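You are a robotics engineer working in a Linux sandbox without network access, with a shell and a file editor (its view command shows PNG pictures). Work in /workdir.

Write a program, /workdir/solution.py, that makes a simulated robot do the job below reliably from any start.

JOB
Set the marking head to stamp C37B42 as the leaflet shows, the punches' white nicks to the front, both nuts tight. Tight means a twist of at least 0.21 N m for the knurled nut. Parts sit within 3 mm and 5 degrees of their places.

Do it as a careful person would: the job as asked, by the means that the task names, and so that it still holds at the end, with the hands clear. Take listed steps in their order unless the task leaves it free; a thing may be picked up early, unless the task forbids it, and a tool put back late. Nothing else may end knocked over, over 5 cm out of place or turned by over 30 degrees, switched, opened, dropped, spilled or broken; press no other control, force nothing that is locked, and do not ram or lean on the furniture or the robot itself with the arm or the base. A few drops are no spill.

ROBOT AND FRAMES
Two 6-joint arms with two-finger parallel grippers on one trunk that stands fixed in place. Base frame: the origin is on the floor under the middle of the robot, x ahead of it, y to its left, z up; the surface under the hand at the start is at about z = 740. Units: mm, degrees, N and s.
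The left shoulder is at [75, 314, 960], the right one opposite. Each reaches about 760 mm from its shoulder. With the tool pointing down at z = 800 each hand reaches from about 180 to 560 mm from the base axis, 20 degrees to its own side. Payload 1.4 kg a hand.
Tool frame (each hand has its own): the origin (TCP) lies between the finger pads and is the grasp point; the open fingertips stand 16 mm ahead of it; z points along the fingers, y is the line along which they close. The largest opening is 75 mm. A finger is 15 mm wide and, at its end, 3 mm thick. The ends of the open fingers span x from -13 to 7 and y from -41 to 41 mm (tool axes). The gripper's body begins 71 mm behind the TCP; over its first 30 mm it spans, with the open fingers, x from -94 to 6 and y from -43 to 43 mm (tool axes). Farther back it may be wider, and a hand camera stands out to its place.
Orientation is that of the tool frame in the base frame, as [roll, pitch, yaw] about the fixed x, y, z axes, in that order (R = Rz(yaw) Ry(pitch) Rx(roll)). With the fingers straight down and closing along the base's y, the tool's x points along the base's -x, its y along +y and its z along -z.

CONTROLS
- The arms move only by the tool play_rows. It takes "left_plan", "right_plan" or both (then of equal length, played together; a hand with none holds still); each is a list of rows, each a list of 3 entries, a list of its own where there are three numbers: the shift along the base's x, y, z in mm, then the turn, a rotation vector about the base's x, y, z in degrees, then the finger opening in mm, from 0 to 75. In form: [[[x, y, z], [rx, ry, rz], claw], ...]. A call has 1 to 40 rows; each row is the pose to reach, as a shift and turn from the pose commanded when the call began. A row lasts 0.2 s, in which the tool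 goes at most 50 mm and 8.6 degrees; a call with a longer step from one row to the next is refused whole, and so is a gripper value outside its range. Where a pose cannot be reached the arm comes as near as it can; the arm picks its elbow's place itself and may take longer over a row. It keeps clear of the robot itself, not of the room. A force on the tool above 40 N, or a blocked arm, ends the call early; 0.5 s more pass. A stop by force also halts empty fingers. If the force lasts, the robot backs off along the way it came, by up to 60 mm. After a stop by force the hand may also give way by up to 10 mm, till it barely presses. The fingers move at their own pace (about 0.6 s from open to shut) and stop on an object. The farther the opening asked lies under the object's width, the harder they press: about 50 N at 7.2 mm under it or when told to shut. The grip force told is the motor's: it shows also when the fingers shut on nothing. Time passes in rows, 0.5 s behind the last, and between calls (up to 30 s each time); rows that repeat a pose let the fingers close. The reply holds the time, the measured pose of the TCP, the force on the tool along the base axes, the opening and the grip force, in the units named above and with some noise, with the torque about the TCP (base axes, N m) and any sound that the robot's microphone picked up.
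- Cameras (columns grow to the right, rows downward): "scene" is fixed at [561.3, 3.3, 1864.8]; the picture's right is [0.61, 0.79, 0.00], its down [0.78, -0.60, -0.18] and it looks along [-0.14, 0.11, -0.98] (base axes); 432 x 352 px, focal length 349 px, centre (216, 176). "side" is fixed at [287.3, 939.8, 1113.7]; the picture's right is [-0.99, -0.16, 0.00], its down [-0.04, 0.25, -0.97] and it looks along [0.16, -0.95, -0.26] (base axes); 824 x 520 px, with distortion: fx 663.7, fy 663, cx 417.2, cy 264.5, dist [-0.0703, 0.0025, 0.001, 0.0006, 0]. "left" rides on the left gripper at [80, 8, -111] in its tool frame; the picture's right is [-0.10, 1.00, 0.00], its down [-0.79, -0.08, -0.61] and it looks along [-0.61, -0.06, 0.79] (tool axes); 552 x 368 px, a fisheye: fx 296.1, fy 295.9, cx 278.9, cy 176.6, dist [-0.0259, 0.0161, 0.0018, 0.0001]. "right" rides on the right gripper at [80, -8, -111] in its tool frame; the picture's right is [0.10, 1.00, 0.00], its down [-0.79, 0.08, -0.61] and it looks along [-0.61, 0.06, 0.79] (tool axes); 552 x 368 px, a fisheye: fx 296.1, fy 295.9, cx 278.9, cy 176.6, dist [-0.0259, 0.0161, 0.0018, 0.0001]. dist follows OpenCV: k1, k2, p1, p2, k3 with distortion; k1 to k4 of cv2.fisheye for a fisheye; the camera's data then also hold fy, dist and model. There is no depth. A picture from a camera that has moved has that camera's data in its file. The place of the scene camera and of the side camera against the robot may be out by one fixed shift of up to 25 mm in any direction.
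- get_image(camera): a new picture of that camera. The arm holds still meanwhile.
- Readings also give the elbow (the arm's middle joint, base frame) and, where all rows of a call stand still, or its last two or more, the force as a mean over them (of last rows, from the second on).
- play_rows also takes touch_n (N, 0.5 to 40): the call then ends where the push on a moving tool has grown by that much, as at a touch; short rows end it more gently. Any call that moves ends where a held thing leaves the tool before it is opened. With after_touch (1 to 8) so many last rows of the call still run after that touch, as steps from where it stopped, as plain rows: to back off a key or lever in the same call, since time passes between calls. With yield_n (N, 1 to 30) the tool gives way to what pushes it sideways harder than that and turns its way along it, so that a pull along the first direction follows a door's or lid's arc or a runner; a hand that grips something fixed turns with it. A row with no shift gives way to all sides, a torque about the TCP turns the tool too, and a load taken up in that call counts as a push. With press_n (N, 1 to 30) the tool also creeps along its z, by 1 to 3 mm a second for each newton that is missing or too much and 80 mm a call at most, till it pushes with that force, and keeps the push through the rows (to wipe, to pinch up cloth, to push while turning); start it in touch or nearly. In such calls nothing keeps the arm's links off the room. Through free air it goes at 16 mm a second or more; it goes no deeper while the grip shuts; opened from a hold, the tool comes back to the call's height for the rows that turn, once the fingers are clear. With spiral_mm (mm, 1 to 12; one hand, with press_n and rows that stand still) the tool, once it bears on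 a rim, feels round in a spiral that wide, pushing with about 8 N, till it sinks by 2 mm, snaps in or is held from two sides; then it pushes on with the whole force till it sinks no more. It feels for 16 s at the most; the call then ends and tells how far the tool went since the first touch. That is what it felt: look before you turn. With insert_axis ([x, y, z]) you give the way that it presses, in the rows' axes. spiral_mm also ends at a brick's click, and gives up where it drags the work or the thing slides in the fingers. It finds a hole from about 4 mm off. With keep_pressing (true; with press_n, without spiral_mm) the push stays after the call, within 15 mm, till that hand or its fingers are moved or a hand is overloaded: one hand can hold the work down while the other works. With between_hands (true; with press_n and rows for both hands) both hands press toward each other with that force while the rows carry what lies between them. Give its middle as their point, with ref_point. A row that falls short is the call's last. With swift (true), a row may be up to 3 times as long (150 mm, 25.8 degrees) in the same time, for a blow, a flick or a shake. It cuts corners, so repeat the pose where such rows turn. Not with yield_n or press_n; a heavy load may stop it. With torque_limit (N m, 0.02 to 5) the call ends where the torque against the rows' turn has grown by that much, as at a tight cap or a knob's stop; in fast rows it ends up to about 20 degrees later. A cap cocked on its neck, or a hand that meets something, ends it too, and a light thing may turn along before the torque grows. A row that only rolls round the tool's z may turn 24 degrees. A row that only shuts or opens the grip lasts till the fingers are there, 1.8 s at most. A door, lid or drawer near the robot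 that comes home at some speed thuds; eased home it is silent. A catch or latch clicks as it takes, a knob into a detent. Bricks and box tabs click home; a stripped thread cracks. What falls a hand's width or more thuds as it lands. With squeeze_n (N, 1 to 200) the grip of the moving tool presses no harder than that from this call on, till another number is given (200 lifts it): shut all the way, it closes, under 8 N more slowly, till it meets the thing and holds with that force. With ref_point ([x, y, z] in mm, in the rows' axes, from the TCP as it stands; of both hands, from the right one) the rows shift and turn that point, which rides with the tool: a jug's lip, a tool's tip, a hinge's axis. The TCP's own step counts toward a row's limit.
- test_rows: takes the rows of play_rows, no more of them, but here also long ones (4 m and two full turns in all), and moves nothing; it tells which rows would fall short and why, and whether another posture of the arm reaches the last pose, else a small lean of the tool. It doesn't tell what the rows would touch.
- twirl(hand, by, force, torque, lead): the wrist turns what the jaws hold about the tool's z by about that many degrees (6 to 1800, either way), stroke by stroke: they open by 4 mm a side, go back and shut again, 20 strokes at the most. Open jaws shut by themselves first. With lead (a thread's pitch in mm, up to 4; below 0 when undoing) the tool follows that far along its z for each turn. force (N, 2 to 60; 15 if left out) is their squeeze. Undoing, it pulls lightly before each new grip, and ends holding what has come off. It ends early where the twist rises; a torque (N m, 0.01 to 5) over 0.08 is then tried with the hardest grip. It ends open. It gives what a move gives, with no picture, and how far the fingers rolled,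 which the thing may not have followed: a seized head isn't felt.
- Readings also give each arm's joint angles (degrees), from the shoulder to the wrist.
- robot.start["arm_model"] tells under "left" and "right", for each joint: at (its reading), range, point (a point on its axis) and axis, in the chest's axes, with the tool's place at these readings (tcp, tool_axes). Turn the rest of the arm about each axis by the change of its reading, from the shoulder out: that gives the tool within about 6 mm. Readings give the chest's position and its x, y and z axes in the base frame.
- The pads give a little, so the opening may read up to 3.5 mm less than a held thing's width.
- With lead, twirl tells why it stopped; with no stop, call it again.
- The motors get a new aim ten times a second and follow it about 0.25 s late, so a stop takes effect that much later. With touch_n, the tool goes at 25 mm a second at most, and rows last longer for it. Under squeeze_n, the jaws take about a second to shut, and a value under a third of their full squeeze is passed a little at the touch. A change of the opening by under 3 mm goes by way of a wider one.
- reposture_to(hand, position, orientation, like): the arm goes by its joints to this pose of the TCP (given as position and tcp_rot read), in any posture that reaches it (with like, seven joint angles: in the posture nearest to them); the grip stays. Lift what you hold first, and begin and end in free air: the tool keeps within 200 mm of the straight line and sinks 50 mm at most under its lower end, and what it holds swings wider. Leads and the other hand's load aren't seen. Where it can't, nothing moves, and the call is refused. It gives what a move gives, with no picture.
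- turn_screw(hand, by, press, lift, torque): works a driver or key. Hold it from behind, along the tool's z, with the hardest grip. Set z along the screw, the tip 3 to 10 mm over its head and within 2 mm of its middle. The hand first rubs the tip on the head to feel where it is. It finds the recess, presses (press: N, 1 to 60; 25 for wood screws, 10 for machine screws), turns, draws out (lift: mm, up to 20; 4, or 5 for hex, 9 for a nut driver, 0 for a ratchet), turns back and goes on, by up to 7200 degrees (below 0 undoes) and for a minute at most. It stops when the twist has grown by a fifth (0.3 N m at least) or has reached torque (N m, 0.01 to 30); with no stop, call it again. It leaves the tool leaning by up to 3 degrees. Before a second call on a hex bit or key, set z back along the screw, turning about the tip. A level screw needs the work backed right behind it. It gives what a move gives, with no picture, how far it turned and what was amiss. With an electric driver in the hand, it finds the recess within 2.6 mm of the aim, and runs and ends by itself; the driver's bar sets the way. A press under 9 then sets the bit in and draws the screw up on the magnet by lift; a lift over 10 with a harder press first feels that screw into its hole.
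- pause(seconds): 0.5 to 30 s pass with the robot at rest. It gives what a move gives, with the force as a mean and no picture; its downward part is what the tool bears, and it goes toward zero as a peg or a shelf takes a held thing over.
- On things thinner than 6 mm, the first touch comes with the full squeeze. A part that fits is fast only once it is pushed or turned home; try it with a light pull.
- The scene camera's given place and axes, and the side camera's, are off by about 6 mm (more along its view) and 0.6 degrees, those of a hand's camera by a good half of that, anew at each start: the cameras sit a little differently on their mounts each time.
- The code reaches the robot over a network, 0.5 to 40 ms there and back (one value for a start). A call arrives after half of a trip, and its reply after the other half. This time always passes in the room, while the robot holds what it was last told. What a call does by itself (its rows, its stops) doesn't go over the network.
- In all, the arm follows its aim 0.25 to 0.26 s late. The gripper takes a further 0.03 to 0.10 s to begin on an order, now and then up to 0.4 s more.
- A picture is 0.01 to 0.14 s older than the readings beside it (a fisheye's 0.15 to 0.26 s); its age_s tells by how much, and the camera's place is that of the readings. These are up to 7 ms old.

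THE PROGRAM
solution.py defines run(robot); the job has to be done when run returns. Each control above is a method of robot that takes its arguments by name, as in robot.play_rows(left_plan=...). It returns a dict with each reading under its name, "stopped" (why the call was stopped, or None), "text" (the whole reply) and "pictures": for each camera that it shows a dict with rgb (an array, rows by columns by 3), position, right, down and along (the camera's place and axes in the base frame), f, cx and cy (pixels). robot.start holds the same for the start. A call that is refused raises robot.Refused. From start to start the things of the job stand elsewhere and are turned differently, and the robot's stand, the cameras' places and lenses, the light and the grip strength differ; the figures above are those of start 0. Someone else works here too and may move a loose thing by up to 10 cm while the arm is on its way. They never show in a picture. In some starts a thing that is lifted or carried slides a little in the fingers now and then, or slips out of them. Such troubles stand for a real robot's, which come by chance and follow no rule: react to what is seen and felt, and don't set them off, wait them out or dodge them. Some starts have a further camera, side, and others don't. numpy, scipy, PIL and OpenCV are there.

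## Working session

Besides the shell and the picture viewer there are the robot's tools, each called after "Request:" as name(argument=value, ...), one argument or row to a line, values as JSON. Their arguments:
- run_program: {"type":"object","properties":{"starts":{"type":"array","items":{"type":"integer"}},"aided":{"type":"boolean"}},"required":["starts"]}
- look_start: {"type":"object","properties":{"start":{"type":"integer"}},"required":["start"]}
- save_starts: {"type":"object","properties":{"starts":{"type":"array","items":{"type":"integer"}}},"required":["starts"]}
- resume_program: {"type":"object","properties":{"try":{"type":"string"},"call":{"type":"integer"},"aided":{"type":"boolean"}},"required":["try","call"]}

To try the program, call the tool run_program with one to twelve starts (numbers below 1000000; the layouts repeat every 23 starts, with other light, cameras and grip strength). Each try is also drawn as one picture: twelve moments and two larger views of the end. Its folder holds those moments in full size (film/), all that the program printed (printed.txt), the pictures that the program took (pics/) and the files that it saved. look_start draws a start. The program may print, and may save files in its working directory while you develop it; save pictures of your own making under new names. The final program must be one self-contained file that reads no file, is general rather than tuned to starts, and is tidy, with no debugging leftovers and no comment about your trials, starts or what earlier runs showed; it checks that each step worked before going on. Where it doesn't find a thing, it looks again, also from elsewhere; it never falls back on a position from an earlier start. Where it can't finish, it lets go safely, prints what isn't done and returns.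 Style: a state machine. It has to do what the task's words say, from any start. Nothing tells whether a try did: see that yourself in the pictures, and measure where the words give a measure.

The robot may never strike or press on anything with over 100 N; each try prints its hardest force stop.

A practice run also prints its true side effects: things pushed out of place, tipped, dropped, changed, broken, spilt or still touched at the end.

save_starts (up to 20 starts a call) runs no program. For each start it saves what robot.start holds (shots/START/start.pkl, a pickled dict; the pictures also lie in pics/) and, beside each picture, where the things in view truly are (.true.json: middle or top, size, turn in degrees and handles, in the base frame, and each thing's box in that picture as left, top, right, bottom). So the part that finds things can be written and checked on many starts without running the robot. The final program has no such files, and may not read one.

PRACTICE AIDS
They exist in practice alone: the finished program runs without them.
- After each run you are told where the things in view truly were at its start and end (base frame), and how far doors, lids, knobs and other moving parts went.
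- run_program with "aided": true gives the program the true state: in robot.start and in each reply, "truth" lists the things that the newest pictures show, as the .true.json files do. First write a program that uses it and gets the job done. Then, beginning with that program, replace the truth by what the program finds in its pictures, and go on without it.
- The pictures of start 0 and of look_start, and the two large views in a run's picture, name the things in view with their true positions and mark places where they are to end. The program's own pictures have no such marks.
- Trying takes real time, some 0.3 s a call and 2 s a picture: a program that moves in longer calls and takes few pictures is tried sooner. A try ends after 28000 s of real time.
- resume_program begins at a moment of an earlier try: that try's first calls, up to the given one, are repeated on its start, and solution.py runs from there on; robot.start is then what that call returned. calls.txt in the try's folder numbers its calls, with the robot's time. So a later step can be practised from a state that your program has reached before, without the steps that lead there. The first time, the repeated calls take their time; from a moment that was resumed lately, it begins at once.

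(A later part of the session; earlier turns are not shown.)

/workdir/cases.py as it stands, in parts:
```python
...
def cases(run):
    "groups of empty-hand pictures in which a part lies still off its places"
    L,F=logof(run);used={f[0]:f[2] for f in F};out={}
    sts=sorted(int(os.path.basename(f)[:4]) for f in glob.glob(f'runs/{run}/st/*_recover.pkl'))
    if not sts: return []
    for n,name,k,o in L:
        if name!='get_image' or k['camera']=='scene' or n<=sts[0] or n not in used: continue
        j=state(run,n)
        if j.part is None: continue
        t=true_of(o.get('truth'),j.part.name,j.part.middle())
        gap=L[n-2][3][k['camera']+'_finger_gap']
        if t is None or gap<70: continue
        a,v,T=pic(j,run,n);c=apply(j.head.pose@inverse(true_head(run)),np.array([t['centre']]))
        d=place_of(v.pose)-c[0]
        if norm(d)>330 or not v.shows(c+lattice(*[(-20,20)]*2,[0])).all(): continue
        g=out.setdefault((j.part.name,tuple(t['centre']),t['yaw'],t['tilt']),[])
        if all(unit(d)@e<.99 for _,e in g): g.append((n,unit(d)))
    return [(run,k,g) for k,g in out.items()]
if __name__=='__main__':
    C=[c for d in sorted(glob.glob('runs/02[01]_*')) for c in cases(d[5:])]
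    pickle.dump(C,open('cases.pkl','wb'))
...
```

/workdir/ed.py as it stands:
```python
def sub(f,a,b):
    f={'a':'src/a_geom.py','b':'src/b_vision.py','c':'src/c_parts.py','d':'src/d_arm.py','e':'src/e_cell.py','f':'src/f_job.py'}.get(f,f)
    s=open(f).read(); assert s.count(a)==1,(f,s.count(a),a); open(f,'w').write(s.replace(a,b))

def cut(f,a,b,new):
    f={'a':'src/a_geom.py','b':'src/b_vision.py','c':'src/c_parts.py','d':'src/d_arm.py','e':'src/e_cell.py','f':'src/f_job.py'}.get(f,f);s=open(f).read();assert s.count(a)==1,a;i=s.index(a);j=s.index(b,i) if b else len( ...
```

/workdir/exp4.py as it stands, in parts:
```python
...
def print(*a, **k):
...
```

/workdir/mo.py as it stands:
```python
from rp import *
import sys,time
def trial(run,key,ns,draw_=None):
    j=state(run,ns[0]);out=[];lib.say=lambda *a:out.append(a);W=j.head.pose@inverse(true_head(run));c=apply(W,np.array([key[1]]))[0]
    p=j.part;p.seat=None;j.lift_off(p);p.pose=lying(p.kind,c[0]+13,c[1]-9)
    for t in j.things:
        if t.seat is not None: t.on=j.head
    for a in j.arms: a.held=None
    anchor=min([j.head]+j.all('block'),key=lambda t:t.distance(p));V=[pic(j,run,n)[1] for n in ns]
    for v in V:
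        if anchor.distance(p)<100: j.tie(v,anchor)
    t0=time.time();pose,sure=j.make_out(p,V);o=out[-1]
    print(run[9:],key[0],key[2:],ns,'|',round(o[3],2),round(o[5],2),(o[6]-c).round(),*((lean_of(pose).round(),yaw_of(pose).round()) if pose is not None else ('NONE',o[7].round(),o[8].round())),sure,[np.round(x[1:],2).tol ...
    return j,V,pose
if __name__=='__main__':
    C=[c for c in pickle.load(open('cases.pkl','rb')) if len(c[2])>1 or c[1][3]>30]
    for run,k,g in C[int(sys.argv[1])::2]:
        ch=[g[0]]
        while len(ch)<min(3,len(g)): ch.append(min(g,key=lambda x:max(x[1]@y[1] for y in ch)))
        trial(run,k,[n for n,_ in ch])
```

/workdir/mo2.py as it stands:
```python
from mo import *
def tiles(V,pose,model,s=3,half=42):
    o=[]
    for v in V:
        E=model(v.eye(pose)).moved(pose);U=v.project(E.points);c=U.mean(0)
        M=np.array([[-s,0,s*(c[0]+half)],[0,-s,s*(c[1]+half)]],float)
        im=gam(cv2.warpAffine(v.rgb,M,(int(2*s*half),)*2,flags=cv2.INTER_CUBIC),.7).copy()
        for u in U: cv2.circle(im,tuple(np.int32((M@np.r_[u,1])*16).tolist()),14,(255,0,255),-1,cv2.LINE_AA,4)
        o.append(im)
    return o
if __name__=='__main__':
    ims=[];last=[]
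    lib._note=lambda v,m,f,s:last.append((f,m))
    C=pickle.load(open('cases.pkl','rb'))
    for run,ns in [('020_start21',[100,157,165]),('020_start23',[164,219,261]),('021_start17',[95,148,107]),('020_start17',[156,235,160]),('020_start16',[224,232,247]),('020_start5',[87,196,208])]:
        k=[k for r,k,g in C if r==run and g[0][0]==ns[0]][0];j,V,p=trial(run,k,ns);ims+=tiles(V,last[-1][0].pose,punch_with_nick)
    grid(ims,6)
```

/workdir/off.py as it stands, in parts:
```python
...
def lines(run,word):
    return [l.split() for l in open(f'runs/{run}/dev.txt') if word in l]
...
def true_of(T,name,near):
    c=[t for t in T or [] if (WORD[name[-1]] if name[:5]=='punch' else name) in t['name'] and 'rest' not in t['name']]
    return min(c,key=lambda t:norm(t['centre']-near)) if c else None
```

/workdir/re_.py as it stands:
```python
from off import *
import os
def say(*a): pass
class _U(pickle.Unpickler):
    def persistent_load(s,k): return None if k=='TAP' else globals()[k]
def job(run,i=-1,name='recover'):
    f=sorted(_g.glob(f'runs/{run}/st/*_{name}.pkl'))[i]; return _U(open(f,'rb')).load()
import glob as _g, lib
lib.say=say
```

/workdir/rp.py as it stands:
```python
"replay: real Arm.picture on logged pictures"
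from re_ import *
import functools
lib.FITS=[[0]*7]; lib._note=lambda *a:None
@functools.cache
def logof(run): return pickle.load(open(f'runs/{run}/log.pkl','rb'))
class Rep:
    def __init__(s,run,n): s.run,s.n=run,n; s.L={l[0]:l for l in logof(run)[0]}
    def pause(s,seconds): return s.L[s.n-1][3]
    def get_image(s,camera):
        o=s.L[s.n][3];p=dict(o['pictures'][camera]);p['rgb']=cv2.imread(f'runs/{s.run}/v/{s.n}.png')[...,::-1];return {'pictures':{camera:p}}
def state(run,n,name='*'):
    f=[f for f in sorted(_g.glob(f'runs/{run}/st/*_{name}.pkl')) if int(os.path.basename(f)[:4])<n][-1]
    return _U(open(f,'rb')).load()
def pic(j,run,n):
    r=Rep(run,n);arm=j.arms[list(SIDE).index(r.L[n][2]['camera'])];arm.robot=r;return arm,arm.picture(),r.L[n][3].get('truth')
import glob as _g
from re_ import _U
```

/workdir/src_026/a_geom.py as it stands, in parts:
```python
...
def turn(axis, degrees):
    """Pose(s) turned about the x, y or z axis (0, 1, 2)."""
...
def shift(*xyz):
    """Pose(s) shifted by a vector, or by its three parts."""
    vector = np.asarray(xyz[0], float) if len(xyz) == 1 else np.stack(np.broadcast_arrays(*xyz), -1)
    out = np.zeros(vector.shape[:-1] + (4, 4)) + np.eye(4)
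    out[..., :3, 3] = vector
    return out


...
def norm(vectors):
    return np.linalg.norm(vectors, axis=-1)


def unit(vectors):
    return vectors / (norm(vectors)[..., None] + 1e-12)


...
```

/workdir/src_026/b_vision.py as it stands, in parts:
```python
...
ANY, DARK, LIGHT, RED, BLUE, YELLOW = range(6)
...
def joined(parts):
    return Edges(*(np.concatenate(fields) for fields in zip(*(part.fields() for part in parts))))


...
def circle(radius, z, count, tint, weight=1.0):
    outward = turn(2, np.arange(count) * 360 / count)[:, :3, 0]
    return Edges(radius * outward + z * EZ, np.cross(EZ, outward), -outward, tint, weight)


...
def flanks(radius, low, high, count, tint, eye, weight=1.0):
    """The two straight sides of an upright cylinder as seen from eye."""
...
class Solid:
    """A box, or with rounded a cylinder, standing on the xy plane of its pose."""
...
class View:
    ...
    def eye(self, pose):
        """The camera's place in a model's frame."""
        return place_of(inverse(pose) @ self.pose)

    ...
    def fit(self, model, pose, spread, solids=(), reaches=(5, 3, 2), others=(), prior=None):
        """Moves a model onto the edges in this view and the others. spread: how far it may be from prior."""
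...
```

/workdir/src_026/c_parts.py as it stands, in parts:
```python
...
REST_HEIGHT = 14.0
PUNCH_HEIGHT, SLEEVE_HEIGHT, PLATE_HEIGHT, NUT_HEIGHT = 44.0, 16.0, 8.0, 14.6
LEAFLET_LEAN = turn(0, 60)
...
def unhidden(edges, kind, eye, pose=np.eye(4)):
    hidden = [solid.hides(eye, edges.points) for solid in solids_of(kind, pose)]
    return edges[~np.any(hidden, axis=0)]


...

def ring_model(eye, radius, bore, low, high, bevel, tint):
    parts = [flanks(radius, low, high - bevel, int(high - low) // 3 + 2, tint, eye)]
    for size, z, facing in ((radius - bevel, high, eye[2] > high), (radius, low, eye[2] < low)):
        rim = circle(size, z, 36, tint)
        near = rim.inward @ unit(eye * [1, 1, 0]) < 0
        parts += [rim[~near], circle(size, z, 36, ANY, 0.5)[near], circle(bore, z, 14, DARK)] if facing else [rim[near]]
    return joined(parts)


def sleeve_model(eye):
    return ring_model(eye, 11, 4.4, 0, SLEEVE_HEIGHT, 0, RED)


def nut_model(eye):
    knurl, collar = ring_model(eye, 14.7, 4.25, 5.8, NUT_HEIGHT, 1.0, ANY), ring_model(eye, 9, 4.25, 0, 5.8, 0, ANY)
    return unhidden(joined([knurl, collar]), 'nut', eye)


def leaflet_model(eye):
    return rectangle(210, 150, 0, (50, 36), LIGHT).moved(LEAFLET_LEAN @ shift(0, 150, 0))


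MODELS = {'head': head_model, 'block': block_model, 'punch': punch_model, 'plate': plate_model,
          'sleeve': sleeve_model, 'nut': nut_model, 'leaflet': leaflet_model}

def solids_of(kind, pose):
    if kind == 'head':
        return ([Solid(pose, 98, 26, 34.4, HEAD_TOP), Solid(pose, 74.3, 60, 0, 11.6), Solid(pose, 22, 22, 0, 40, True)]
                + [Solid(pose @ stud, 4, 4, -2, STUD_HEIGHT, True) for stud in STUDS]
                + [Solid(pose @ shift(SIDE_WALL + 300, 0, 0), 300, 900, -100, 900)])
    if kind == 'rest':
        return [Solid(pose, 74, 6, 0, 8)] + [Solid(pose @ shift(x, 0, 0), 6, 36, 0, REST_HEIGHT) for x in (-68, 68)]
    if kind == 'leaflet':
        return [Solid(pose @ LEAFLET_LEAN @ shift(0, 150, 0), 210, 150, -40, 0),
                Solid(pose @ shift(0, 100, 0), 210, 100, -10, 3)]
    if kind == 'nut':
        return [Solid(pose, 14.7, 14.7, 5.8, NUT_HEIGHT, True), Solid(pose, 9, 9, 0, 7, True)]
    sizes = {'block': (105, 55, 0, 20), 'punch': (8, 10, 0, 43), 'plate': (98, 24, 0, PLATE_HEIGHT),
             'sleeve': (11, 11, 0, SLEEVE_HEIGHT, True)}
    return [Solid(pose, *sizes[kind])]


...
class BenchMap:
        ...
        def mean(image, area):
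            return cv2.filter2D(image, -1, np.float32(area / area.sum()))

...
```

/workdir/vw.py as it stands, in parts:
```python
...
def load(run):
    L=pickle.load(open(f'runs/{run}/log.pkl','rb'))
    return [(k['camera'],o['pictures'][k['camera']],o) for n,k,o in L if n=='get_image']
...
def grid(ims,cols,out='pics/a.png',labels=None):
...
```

```bash
cd /workdir && for s in 11 25 34 37 31; do echo == $s; grep -E "DROP|Setback|TRUTH \[|detour|TRUTH after|make_out" runs/026_start$s/dev.txt | grep -v "dev drop" | cut -c1-135 | awk '{k=$0; sub(/^[0-9]+ [0-9]+s /,"",k); if(c[k]++<1) print}' | head -20; done
```

```text
== 11
45 73s DROP punch C [497.6 16.5 873.1]
47 75s TRUTH [[[679.0 -14.0 748.0] -2.0 90]]
59 96s make_out punch C 3 0.62 78 0.61 [501.0 -15.7 783.1] 3.2 90.1
78 150s make_out punch C 3 1.1 271 0.85 [675.0 -27.2 745.6] 86.9 -136.6
78 150s PRINT Setback: neither arm can take the punch C.
93 190s make_out punch C 3 1.2 265 0.87 [675.5 -27.1 744.6] 86.7 -145.2
107 229s make_out punch C 3 1.0 255 0.79 [675.3 -25.8 745.0] 86.8 -116.7
121 266s make_out punch C 3 1.1 265 0.82 [674.1 -27.9 745.7] 86.6 -154.3
135 304s make_out punch C 3 1.1 266 0.82 [674.6 -27.1 745.5] 86.7 -164.9
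149 343s make_out punch C 3 1.2 264 0.84 [674.1 -26.3 745.7] 87.6 -153.1
163 382s make_out punch C 3 1.2 265 0.87 [674.9 -28.5 745.4] 88.0 -142.2
177 421s make_out punch C 3 1.2 265 0.85 [675.1 -26.5 745.3] 87.8 -152.3
191 459s make_out punch C 3 1.2 255 0.86 [675.6 -26.7 744.9] 86.9 -112.0
206 499s make_out punch C 3 1.2 265 0.89 [675.6 -26.5 745.0] 87.3 -121.4
220 538s make_out punch C 3 1.2 265 0.87 [674.8 -27.5 745.3] 87.1 -132.7
234 575s make_out punch C 3 1.1 265 0.86 [675.0 -26.0 745.3] 86.2 -144.5
== 25
116 194s DROP punch B [454.7 286.7 838.4]
118 196s TRUTH [[[457.0 332.0 768.0] 158.0 90]]
130 218s make_out punch B 3 0.7 188 0.69 [454.5 325.4 765.3] 93.9 -127.4
134 228s make_out punch B 4 0.86 263 0.61 [454.4 325.2 765.5] 93.5 61.4
134 228s plan punch B left detour lean 5.0 from top 95.0 merit -3.5 [441.5 308.0 765.5] 20 16
153 282s TRUTH after [[[353.0 7.0 748.0] -149.0 90]]
166 311s make_out punch B 3 0.8 253 0.82 [345.3 0.42 747.2] 88.2 27.7
171 328s make_out punch B 4 0.81 334 0.82 [345.2 0.37 746.9] 89.0 32.9
175 340s make_out punch B 5 0.84 415 0.85 [345.2 0.56 747.0] 88.5 29.1
175 340s plan punch B left detour lean -25.0 from top 65.0 merit 0.09 [363.8 11.3 747.0] 20 16
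185 370s PRINT Setback: no free way for the left hand.
185 370s TRUTH [[[353.0 8.0 794.0] -43.0 90]]
== 34
44 66s DROP punch C [433.8 144.3 784.9]
46 68s TRUTH [[[435.0 155.0 770.0] -83.0 0]]
58 90s make_out punch C 3 0.95 155 0.7 [433.5 142.4 767.0] 7.3 -83.6
229 391s DROP sleeve [539.3 -88.6 869.8]
231 393s TRUTH [[[563.0 199.0 748.0] -125.0 0] [[675.0 -22.0 750.0] 117.0 90]]
299 539s make_out sleeve 3 0.77 246 0.77 [667.4 -43.0 746.7] 90.8 113.7
299 539s PRINT Setback: neither arm can take the sleeve.
299 539s TRUTH [[[505.0 -82.0 814.0] 152.0 0] [[675.0 -22.0 750.0] 117.0 90]]
313 574s make_out sleeve 3 0.94 246 0.94 [666.2 -42.4 746.1] 93.7 114.9
327 604s make_out sleeve 3 0.93 246 0.93 [666.6 -41.2 748.6] 89.1 115.2
342 647s make_out sleeve 3 0.96 246 0.96 [667.5 -43.3 747.0] 91.1 23.7
356 682s make_out sleeve 3 0.96 246 0.96 [667.6 -43.2 746.9] 89.9 52.8
370 717s make_out sleeve 3 0.94 246 0.94 [668.3 -42.9 746.6] 89.2 115.6
384 752s make_out sleeve 3 0.95 246 0.95 [667.0 -42.1 747.5] 89.7 114.6
398 787s make_out sleeve 3 0.96 246 0.96 [669.2 -42.9 746.3] 90.1 13.6
412 822s make_out sleeve 3 0.71 246 0.71 [668.9 -42.9 746.7] 89.5 114.6
426 856s make_out sleeve 3 0.96 246 0.96 [667.1 -43.0 747.8] 89.4 115.7
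440 891s make_out sleeve 3 0.72 246 0.72 [668.0 -43.1 747.3] 89.7 -143.3
455 927s make_out sleeve 3 0.95 246 0.95 [665.9 -43.1 748.1] 89.3 115.0
468 954s make_out sleeve 3 0.92 246 0.92 [667.0 -42.3 747.9] 89.6 115.3
== 37
45 71s DROP punch C [467.6 172.9 828.9]
47 73s TRUTH [[[467.0 181.0 771.0] -101.0 29]]
59 95s make_out punch C 3 0.92 207 0.65 [468.7 173.7 765.8] 25.6 -103.0
59 95s plan punch C left detour lean -0.63 from top 25.0 merit 3.2 [459.6 175.8 746.4] 16 16
78 142s TRUTH after [[[344.0 22.0 762.0] -129.0 0]]
91 167s make_out punch C 3 1.2 243 0.93 [342.0 18.0 758.8] 0.76 -129.5
368 660s PRINT Setback: the right arm stopped: stopped in row 14 (right hand): the held thing left the tool; the commanded pose is now 
368 660s TRUTH [[[416.0 -236.0 747.0] -61.0 0] [[517.0 -394.0 747.0] -179.0 180]]
381 680s make_out nut 3 0.63 201 0.63 [513.3 -402.2 741.2] 1.4 -0.02
385 691s make_out nut 4 0.58 285 0.58 [513.4 -402.2 740.8] 1.1 -0.03
389 700s make_out nut 5 0.58 361 0.58 [513.5 -402.4 741.6] 5.2 0.11
400 724s DROP nut [412.7 -241.5 779.7]
402 726s TRUTH [[[413.0 -237.0 747.0] -55.0 0] [[517.0 -394.0 747.0] -179.0 180]]
414 747s make_out nut 3 0.83 228 0.83 [412.1 -243.1 748.7] 2.1 -80.1
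580 1066s make_out nut 3 0.6 206 0.6 [492.0 -449.4 741.4] 0.45 -0.03
584 1076s make_out nut 4 0.58 281 0.58 [492.2 -449.4 741.7] 0.38 -0.04
588 1085s make_out nut 5 0.63 356 0.63 [492.4 -449.5 742.3] 3.0 0.03
592 1096s PRINT Setback: the nut is not where it was.
592 1096s TRUTH [[[505.0 -82.0 837.0] -22.0 0] [[495.0 -440.0 747.0] 177.0 180]]
657 1239s PRINT Setback: the nut does not go in.
== 31
116 195s DROP punch B [424.2 255.5 788.4]
118 198s TRUTH [[[425.0 247.0 770.0] -98.0 0]]
130 216s make_out punch B 3 0.91 169 0.62 [426.3 254.8 765.4] 0.33 -97.4
288 511s PRINT Setback: the sleeve does not go in.
288 511s TRUTH [[[506.0 -82.0 814.0] -4.0 0] [[506.0 82.0 838.0] -126.0 2]]
298 538s TRUTH after [[[506.0 -82.0 814.0] -4.0 0] [[357.0 -8.0 748.0] -128.0 0]]
311 563s make_out sleeve 3 0.92 246 0.92 [364.5 -0.47 740.9] 1.5 -130.0
545 993s plan nut right detour lean 9.0 from top 9.0 merit 3.8 [383.4 -260.8 738.0] 29 19
555 1011s DROP nut [381.1 -260.3 782.6]
557 1013s TRUTH [[[353.0 -271.0 754.0] 99.0 90] [[505.0 -82.0 837.0] -42.0 0]]
569 1034s make_out nut 3 0.6 329 0.6 [377.0 -260.9 749.5] 89.9 100.9
711 1317s make_out nut 3 0.52 349 0.52 [377.7 -261.2 751.4] 84.0 103.4
715 1328s make_out nut 4 0.58 439 0.58 [377.0 -261.4 753.4] 88.6 103.2
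719 1336s make_out nut 5 0.55 541 0.55 [378.1 -260.9 754.9] 83.8 103.2
734 1363s PRINT Setback: the nut is not in sight.
947 1777s make_out nut 3 0.52 343 0.52 [378.5 -260.3 750.6] 85.0 106.1
968 1824s make_out nut 3 0.53 324 0.53 [378.3 -260.6 749.4] 87.4 102.4
972 1834s make_out nut 4 0.51 431 0.51 [378.1 -259.7 753.6] 87.6 105.3
1138 2155s make_out nut 3 0.53 332 0.53 [377.7 -260.9 749.6] 89.0 104.4
1219 2319s make_out nut 3 0.55 334 0.55 [377.3 -261.8 751.0] 87.9 104.4
```

```bash
cd /workdir && sed -i "s/runs\/02\[01\]_\*/runs\/026_*/; s/'cases.pkl'/'cases2.pkl'/" cases.py && cat > cases2.py <<'E'
"rummage episodes of a run: (run, name, truth, picture numbers)"
from rp import *
import sys
C=[]
for pat in sys.argv[1:]:
  for d in sorted(glob.glob(f'runs/{pat}_*')):
    run=d[5:];L=logof(run)[0];P=[l[0] for l in L if l[1]=='get_image' and l[2]['camera']!='scene'];T={l[0]:l[3].get('truth') for l in L};E={}
    for w in lines(run,'make_out'):
        n=int(w[0]);p=w[3]=='punch';name=' '.join(w[3:5]) if p else w[3];k=int(w[4+p]);i=P.index(n);ns=P[i-k+1:i+1]
        m=np.array([float(x.strip('[]')) for x in w[8+p:11+p]]);t=true_of(T[n],name,m)
        if t and norm(t['centre']-m)<60:
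            key=(name,tuple(t['centre']),t['yaw'],t['tilt'])
            if key not in E or E[key][0]==ns[0]: E[key]=ns
    C+=[(run,k,ns) for k,ns in E.items()]
pickle.dump(C,open('cases2.pkl','wb'));print(len(C))
for c in C:
    if c[1][0]=='nut': print(c)
E
python cases2.py 026 && python - <<'E'
from mo2 import *
C=[c for c in pickle.load(open('cases2.pkl','rb')) if c[1][0]=='nut' and c[1][3]>30][:4];ims=[];last=[]
lib._note=lambda v,m,f,s:last.append((f,m))
for run,k,ns in C:
    j,V,p=trial(run,k,ns[:3]);P=last[-1][0].pose
    for v in V: ims+=tiles([v],P,lambda e:circle(.1,7,3,0),5,25)+tiles([v],P,nut_model,5,25)
grid(ims,6)
E
```

```text
56
('026_start31', ('nut', (353.0, -271.0, 754.0), 99.0, 90), [561, 565, 569])
('026_start32', ('nut', (450.0, -280.0, 747.0), 111.0, 0), [956, 960, 964])
('026_start32', ('nut', (447.0, -282.0, 747.0), 134.0, 0), [979, 983, 987])
('026_start32', ('nut', (363.0, -5.0, 747.0), -180.0, 0), [1011, 1015, 1020])
('026_start37', ('nut', (517.0, -394.0, 747.0), -179.0, 180), [373, 377, 381, 385, 389])
('026_start37', ('nut', (413.0, -237.0, 747.0), -55.0, 0), [406, 410, 414])
('026_start37', ('nut', (495.0, -440.0, 747.0), 177.0, 180), [572, 576, 580, 584, 588])
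31 nut (99.0, 90) [561, 565, 569] | 0.59 0.59 [ 1. -1. -1.] NONE 91.0 101.0 False [] 2
37 nut (-179.0, 180) [373, 377, 381] | 0.63 0.63 [-1. -3. -2.] 2.0 -0.0 False [] 2Traceback (most recent call last):
  File "<stdin>", line 5, in <module>
  File "/workdir/mo.py", line 5, in trial
    p=j.part;p.seat=None;j.lift_off(p);p.pose=lying(p.kind,c[0]+13,c[1]-9)
             ^^^^^^
AttributeError: 'NoneType' object has no attribute 'seat' and no __dict__ for setting new attributes
```

View /workdir/pics/a.png

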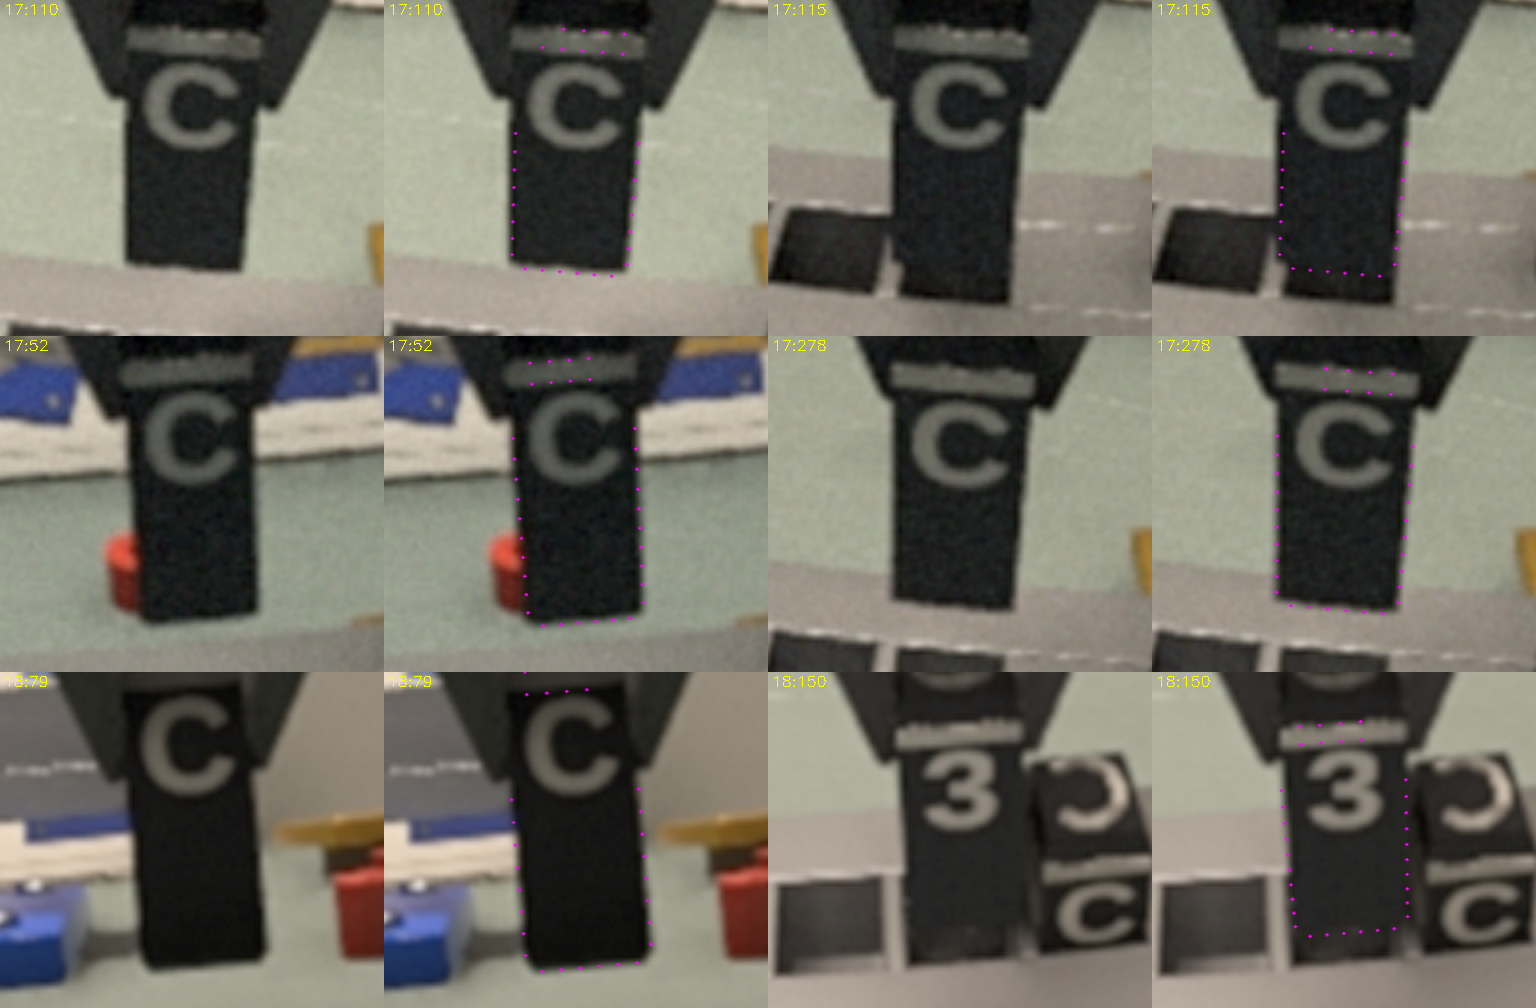

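```bash
cd /workdir && sed -i "s/    p=j.part;p.seat=None/    p=min([t for t in j.things if t.name==key[0]],key=lambda t:norm(t.middle()-c));p.seat=None/" mo.py && cat > t.py <<'E'
from mo2 import *
C=[c for c in pickle.load(open('cases2.pkl','rb')) if c[1][0]=='nut' and c[1][3]>30][:4];ims=[];last=[]
lib._note=lambda v,m,f,s:last.append((f,m))
for run,k,ns in C:
    j,V,p=trial(run,k,ns[:3]);P=last[-1][0].pose
    if k[3]==180 and P[2,2]>0: P=P@shift(0,0,20.4)@turn(0,180)
    for v in V:
        f=v.fit(nut_model,P,(2,2,1,1,1,1));print(f.share)
        ims+=tiles([v],P,lambda e:circle(.1,7,3,0),5,25)+tiles([v],f.pose,nut_model,5,25)
grid(ims,6)
E
python t.py
```

```text
31 nut (99.0, 90) [561, 565, 569] | 0.59 0.59 [ 1. -1. -1.] NONE 91.0 101.0 False [] 2
0.5876288659793815
0.7088607594936709
0.6296296296296297
37 nut (-179.0, 180) [373, 377, 381] | 0.63 0.63 [-1. -3. -2.] 2.0 -0.0 False [] 2
0.565
0.53
0.43478260869565216
37 nut (177.0, 180) [572, 576, 580] | 0.6 0.6 [-3. -4. -1.] NONE 0.0 -0.0 False [] 2
0.36
0.44505494505494503
0.475
```

View /workdir/pics/a.png

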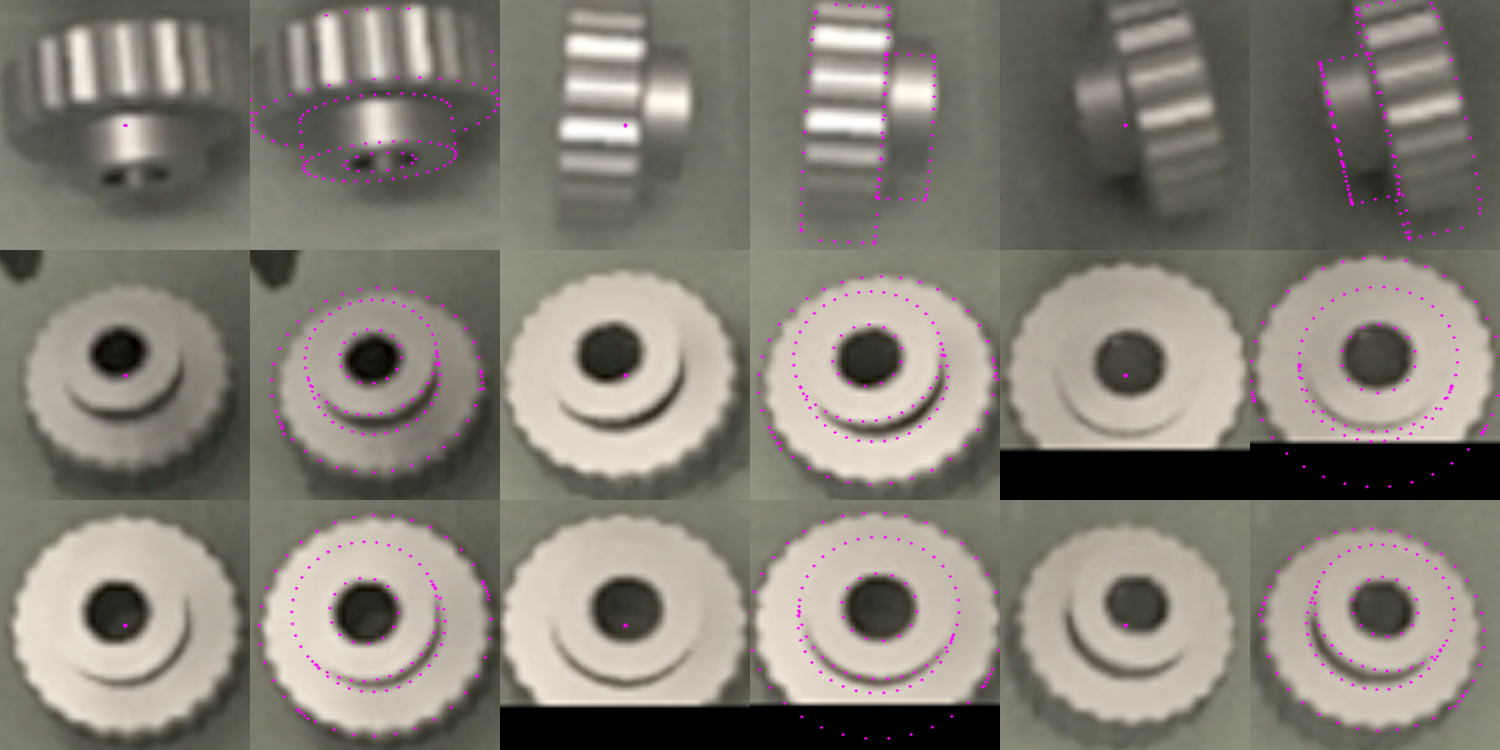

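```bash
cd /workdir && python - <<'E'
from ed import *
cut('c','def ring_model(','def leaflet_model','''def ring_model(eye, radius, bore, low, high, bevel, tint):
    parts = [flanks(radius, low, high - bevel, int(high - low) // 3 + 2, tint, eye)]
    for z, facing in ((high, eye[2] > high), (low, eye[2] < low)):
        size = radius - bevel * facing
        rim = circle(size, z, 36, tint)
        near = rim.inward @ unit(eye * [1, 1, 0]) < 0
        parts += [rim[~near], circle(size, z, 36, ANY, 0.5)[near], circle(bore, z, 14, DARK)] if facing else [rim[near]]
    return joined(parts)


def sleeve_model(eye):
    return ring_model(eye, 11, 4.4, 0, SLEEVE_HEIGHT, 0, RED)


NP = [14.7, 4.25, 5.8, 1.0, 8.0, 4.0]  # DEV
def nut_model(eye):
    """The collar's far side does not show against the knurled disc."""
    knurl, collar = ring_model(eye, NP[0], NP[1], NP[2], NUT_HEIGHT, NP[3], ANY), ring_model(eye, NP[4], NP[5], 0, NP[2], 0, ANY)
    behind = collar.points + (collar.points - eye) * (NP[2] - collar.points[:, 2:]) / (collar.points[:, 2:] - eye[2])
    blends = (eye[2] < 0) & (norm(behind[:, :2]) < 14) & (collar.inward @ unit(eye * [1, 1, 0]) > -0.3)
    return unhidden(joined([knurl, collar[~blends | (collar.tint == DARK)]]), 'nut', eye)


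''')
sub('c','Solid(pose, 9, 9, 0, 7, True)','Solid(pose, 7.5, 7.5, 0, 7, True)')
E
cat > t.py <<'E'
from mo2 import *
C=[c for c in pickle.load(open('cases2.pkl','rb')) if c[1][0]=='nut'];D=[];last=[]
lib._note=lambda v,m,f,s:last.append((f,m))
for run,k,ns in C:
    j,V,p=trial(run,k,ns);P=last[-1][0].pose
    if k[3]==180 and P[2,2]>0: P=P@shift(0,0,20.4)@turn(0,180)
    D+=[(k[3],v,v.fit(nut_model,P,(2,2,2,1,1,1)).pose) for v in V]
def sc(): return np.array([np.mean([v.fit(nut_model,P,(2,2,2,1,1,1),(),(4,3,2)).share for t,v,P in D if t==T]) for T in (0,90,180)])
for i,vals in enumerate([(14.5,14.7,15),(3.8,4,4.25,4.5),(5,5.4,5.8),(0.4,.7,1),(7.5,7.8,8,8.3),(3.6,3.8,4,4.25)]):
    r={}
    for x in vals: NP[i]=x;r[x]=sc()
    NP[i]=max(r,key=lambda x:r[x].sum());print(i,r)
print(NP)
E
python t.py
```

```text
31 nut (99.0, 90) [561, 565, 569] | 0.66 0.66 [ 2. -1. -1.] 90.0 103.0 False [] 2
32 nut (111.0, 0) [956, 960, 964] | 0.73 0.73 [ 0. -1.  3.] 2.0 -0.0 True [] 2
32 nut (134.0, 0) [979, 983, 987] | 0.72 0.72 [ 0. -2.  3.] 2.0 0.0 True [] 3
32 nut (-180.0, 0) [1011, 1015, 1020] | 0.73 0.73 [-1.  1.  6.] 2.0 -0.0 True [] 3
37 nut (-179.0, 180) [373, 377, 381, 385, 389] | 0.83 0.83 [-1. -4. -2.] 179.0 0.0 True [] 5
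37 nut (-55.0, 0) [406, 410, 414] | 0.83 0.83 [ 0. -3.  5.] 2.0 -0.0 True [] 3
37 nut (177.0, 180) [572, 576, 580, 584, 588] | 0.84 0.84 [-3. -4. -1.] 179.0 0.0 True [] 4
0 {14.5: array([0.75, 0.72, 0.83]), 14.7: array([0.75, 0.76, 0.83]), 15: array([0.77, 0.73, 0.83])}
1 {3.8: array([0.75, 0.76, 0.83]), 4: array([0.75, 0.76, 0.83]), 4.25: array([0.75, 0.76, 0.83]), 4.5: array([0.7 , 0.76, 0.83])}
2 {5: array([0.73, 0.69, 0.8 ]), 5.4: array([0.74, 0.69, 0.81]), 5.8: array([0.75, 0.76, 0.83])}
3 {0.4: array([0.7 , 0.74, 0.79]), 0.7: array([0.72, 0.74, 0.83]), 1: array([0.75, 0.76, 0.83])}
4 {7.5: array([0.75, 0.74, 0.8 ]), 7.8: array([0.75, 0.74, 0.83]), 8: array([0.75, 0.76, 0.83]), 8.3: array([0.75, 0.74, 0.85])}
5 {3.6: array([0.75, 0.75, 0.75]), 3.8: array([0.75, 0.74, 0.81]), 4: array([0.75, 0.76, 0.83]), 4.25: array([0.75, 0.76, 0.83])}
[14.7, 3.8, 5.8, 1, 8, 4.25]
```

```bash
cd /workdir && python - <<'E'
from ed import *
cut('c','NP = [14.7','def leaflet_model','''def nut_model(eye):
    """The collar's far side does not show against the knurled disc."""
    knurl = ring_model(eye, 14.7, 4.25, COLLAR_HEIGHT, NUT_HEIGHT, 1.0, ANY)
    collar = ring_model(eye, 8, 4.1, 0, COLLAR_HEIGHT, 0, ANY)
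    rays = collar.points - eye
    on_disc = norm(eye[:2] + rays[:, :2] * (COLLAR_HEIGHT - eye[2]) / rays[:, 2:]) < 14
    blends = (eye[2] < 0) & on_disc & (collar.inward @ unit(eye * [1, 1, 0]) > -0.3) & (collar.tint == ANY)
    return unhidden(joined([knurl, collar[~blends]]), 'nut', eye)


''')
sub('c','PUNCH_HEIGHT, SLEEVE_HEIGHT, PLATE_HEIGHT, NUT_HEIGHT = 44.0, 16.0, 8.0, 14.6','SLEEVE_HEIGHT, PLATE_HEIGHT, NUT_HEIGHT, COLLAR_HEIGHT = 16.0, 8.0, 14.6, 5.8')
sub('c','Solid(pose, 14.7, 14.7, 5.8, NUT_HEIGHT, True)','Solid(pose, 14.7, 14.7, COLLAR_HEIGHT, NUT_HEIGHT, True)')
E
grep -n "PUNCH_HEIGHT" src/*.py; echo == 32; awk '$1>=332 && $1<=470' runs/026_start32/dev.txt | cut -c1-150 | grep -v TRUTH | head -34; echo; awk '$1>=900 && $1<=1030' runs/026_start32/dev.txt | cut -c1-150 | head -30; echo == 31;  awk '$1>=235 && $1<=290' runs/026_start31/dev.txt | cut -c1-150 | head -24
```

```text
== 32
332 654s make_out sleeve 3 0.99 234 0.99 [693.5 1.3 746.2] 1.2 -0.01
332 654s plan sleeve right detour lean 54.0 from top 54.0 merit 1.8 [693.5 1.3 738.2] 22 18
336 662s locate sleeve 18 1.0 82 [1.0 1.8 -0.15 -0.19 0.41 0]
341 670s locate sleeve 5 0.39 71 [0.1 -5.1 0.96 -0.78 0.51 -0]
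341 670s PRINT Setback: the sleeve is not where it was.
348 689s locate sleeve 30 0.99 82 [4.1 -2.4 -2.5 -0.37 -0.33 0.01]
348 689s plan sleeve right detour lean 54.0 from top 54.0 merit 1.5 [698.7 0.67 735.6] 22 18
353 706s locate sleeve 18 0.98 82 [-4.0 2.7 2.6 -0.58 0.45 0.01]
357 712s locate sleeve 5 0.42 82 [-1.3 -0.98 0.42 -0.19 0.6 0.01]
357 712s PRINT Setback: the sleeve is not where it was.
364 732s locate sleeve 30 1.0 82 [4.1 -2.2 -2.3 -0.1 -0.24 0.01]
364 732s plan sleeve right detour lean 54.0 from top 54.0 merit 1.2 [698.8 1.2 735.9] 22 18
369 748s locate sleeve 18 0.96 82 [-3.7 1.7 2.5 -0.32 0.74 0]
373 754s locate sleeve 5 0.41 73 [-1.3 -0.74 0.54 -0.03 0.22 0]
373 754s PRINT Setback: the sleeve is not where it was.
380 773s locate sleeve 30 1.0 82 [3.7 -1.1 -3.1 -0.26 -0.5 0.01]
380 773s plan sleeve right detour lean 54.0 from top 54.0 merit 0.89 [698.8 1.9 735.3] 22 18
385 789s locate sleeve 18 0.97 82 [-4.5 0.94 3.3 -0.36 0.66 0.01]
392 801s locate sleeve 5 0.39 73 [-0.29 -1.1 0.49 -0.27 0.14 -0]
392 801s PRINT Setback: the sleeve is not where it was.
399 820s locate sleeve 30 1.0 82 [4.6 -1.5 -2.3 -0.11 -0.43 0]
399 820s plan sleeve right detour lean 54.0 from top 54.0 merit 0.59 [699.0 1.3 736.4] 22 18
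404 837s locate sleeve 18 0.96 82 [-4.3 2.0 2.1 -0.52 0.44 -0]
408 842s locate sleeve 5 0.4 73 [-1.6 -1.9 0.33 -0.18 0.86 0.02]
408 842s PRINT Setback: the sleeve is not where it was.
415 862s locate sleeve 30 0.97 82 [3.7 -2.2 -2.5 -0.24 -0.38 0.01]
415 862s plan sleeve right detour lean 54.0 from top 54.0 merit 0.29 [698.4 1.1 736.0] 22 18
420 878s locate sleeve 18 0.99 82 [-3.8 1.4 2.6 -0.29 0.44 0]
425 886s locate sleeve 5 0.49 73 [-0.96 -0.64 0.24 -0.26 0.61 0.01]
425 886s PRINT Setback: the sleeve is not where it was.
432 906s locate sleeve 30 1.0 82 [4.1 -1.5 -2.9 -0.05 -0.45 0]
432 906s plan sleeve right detour lean 54.0 from top 54.0 merit -0.01 [698.7 0.99 735.7] 22 18
437 922s locate sleeve 18 0.92 82 [-3.6 1.6 3.2 -0.21 0.39 0]
444 933s locate sleeve 5 0.38 73 [-1 -0.39 0.06 -0.19 0.29 0.01]

901 1872s stands nut 0.73 89 1.7 0.43
916 1893s stands nut 0.75 89 1.1 0.36
929 1911s stands nut 0.72 89 0.67 0.34
932 1916s twist 76.2 0.11 0.09 27.8 0.1
933 1918s twist 62.0 0.2 0.27 27.8 0.1
934 1918s twist 51.1 0.47 0.55 27.8 0.1
938 1924s stands nut 0.87 84 0.05 0.32
964 1978s make_out nut 3 0.72 228 0.72 [453.6 -272.6 751.2] 1.8 -0.02
964 1978s plan nut right detour lean 9.0 from top 9.0 merit 3.8 [453.6 -272.6 741.0] 29 19
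968 1992s locate nut 18 0.66 76 [0.47 -0.05 -0.09 0.55 -0.01 0.01]
972 1997s locate nut 5 0.8 76 [-0.17 -0.16 0.54 0.14 0.21 -0]
973 1999s take [0.8 76] [453.9 -272.8 741.5] error [0.65 -0.04 -0.86 -0.12 0.18 0.07] gap 26.9
974 2001s PRINT Setback: the right arm stopped: stopped in row 11 (right hand): the held thing left the tool; the commanded pose is now the measured o
974 2001s TRUTH [[[505.0 -32.0 837.0] 83.0 0] [[447.0 -282.0 747.0] 134.0 0]]
987 2022s make_out nut 3 0.73 227 0.73 [450.8 -275.3 751.3] 2.0 74.2
987 2022s plan nut right detour lean 9.0 from top 9.0 merit 3.8 [450.8 -275.3 741.1] 29 19
991 2036s locate nut 18 0.74 76 [0 0.26 0.16 0.26 -0.1 0]
995 2042s locate nut 5 0.81 76 [0.56 -0.21 -0.03 -0.2 -0.11 -0]
996 2044s take [0.81 76] [451.3 -275.3 741.2] error [-1.3 -0.08 -0.17 -0.11 -0.12 0.07] gap 28.8
1001 2057s look [0.77 86] part 0.89 49 [-0.03 0.05 -0.05 -0.01 -0 -0] rel 
1001 2057s aside [360.0 0.01 738.3] tilt 0.13 yaw 90.0 tool lean 9.0
1004 2069s TRUTH before [[[505.0 -32.0 837.0] 83.0 0] [[363.0 -5.0 748.0] -180.0 1]] mine [360.9 0.69 750.4] 0.5
1006 2073s TRUTH after [[[505.0 -32.0 837.0] 83.0 0] [[363.0 -5.0 747.0] -180.0 0]]
1020 2105s make_out nut 3 0.73 228 0.73 [362.6 3.8 747.6] 2.5 -0.03
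1020 2105s plan nut left direct lean 15.0 0 merit 0.99 0.94 [362.6 3.8 737.4] -48 10
1025 2125s locate nut 18 0.86 76 [-1.7 -7.1 5.8 -0.2 -0.21 0.01]
1029 2130s locate nut 5 0.96 83 [-1.1 -0.6 -0.08 0.1 0.08 -0]
1030 2132s take [0.96 83] [359.9 -4.0 743.1] error [0.53 -2.2 -1.3 0 0.08 -0.2] gap 28.8
== 31
235 402s stands sleeve 0.84 73 0.2 0.44
240 414s locate sleeve 30 0.97 82 [-1.4 1.1 -5.8 -0.37 -0.31 0.01]
240 414s plan sleeve left direct lean 24.0 0 merit 0.96 0.97 [589.0 113.5 734.2] -20 -40
244 420s locate sleeve 18 0.99 82 [-0.04 -0.23 1.2 -0.06 0.11 -0.01]
251 432s locate sleeve 5 0.96 82 [-1.7 0.41 1.1 -0.09 0.27 -0.01]
252 433s take [0.96 82] [587.3 113.7 736.4] error [1.2 0.29 -1.2 -0.09 0.03 0] gap 20.8
257 442s look [0.86 147] part 0.94 47 [-0.03 0.16 0.14 -0.09 -0.01 0] rel [-0.32 -0.12 56.3 -0.85 -0.32 0.12]
260 446s look [0.83 145] part 0.94 47 [0.06 0 -0.03 -0.05 0.01 0] rel [-0.01 -0.5 42.0 -0.32 -0.09 0.03]
261 449s feel 0 0 [0.36 -1.7 28.2 -0.32 -0.28 -0.16] depth 5.0 
262 453s in 21.1 
266 459s look [0.86 146] part 0.98 47 [0.01 0.03 -0.01 -0.08 -0.01 0] rel [-0.48 -1.1 39.4 -0.36 0.02 0.1]
267 462s feel 0 0 [0.53 -1.6 29.0 -0.33 0.05 0.11] depth 4.2 
268 466s in 3.8 
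271 470s look [0.81 144] part 0.96 47 [0.12 -0 -0.05 -0.03 0.06 -0] rel [0.97 -0.49 41.6 0.06 0.09 0.06]
272 474s feel 0 0 [0.17 -1.7 28.2 -0.47 -0.13 -0.14] depth 5.0 
273 477s in 4.1 
276 481s look [0.83 145] part 0.95 47 [-0.06 0.05 0.01 -0.07 -0.02 -0] rel [-0.01 -0.22 38.6 -0.29 -0.18 -0.03]
277 485s feel 0 0 [0.52 -1.3 28.0 -0.12 -0.32 -0.07] depth 5.2 
278 488s in 20.9 
281 492s look [0.86 144] part 0.98 47 [-0.02 0.03 -0.01 -0.07 -0.03 0] rel [0.11 -0.48 40.5 0.01 -0.06 0.14]
282 496s feel 0 0 [0.39 -1.6 28.3 -0.34 -0.06 -0.15] depth 4.9 
283 499s in 21.3 
286 503s look [0.85 145] part 0.96 47 [0.05 0.01 -0.02 -0.06 -0.01 0] rel [-0.43 -0.2 42.9 -0.19 0.06 0.02]
287 507s feel 0 0 [0.24 -1.3 29.1 -0.34 -0.09 0.06] depth 4.1 
```

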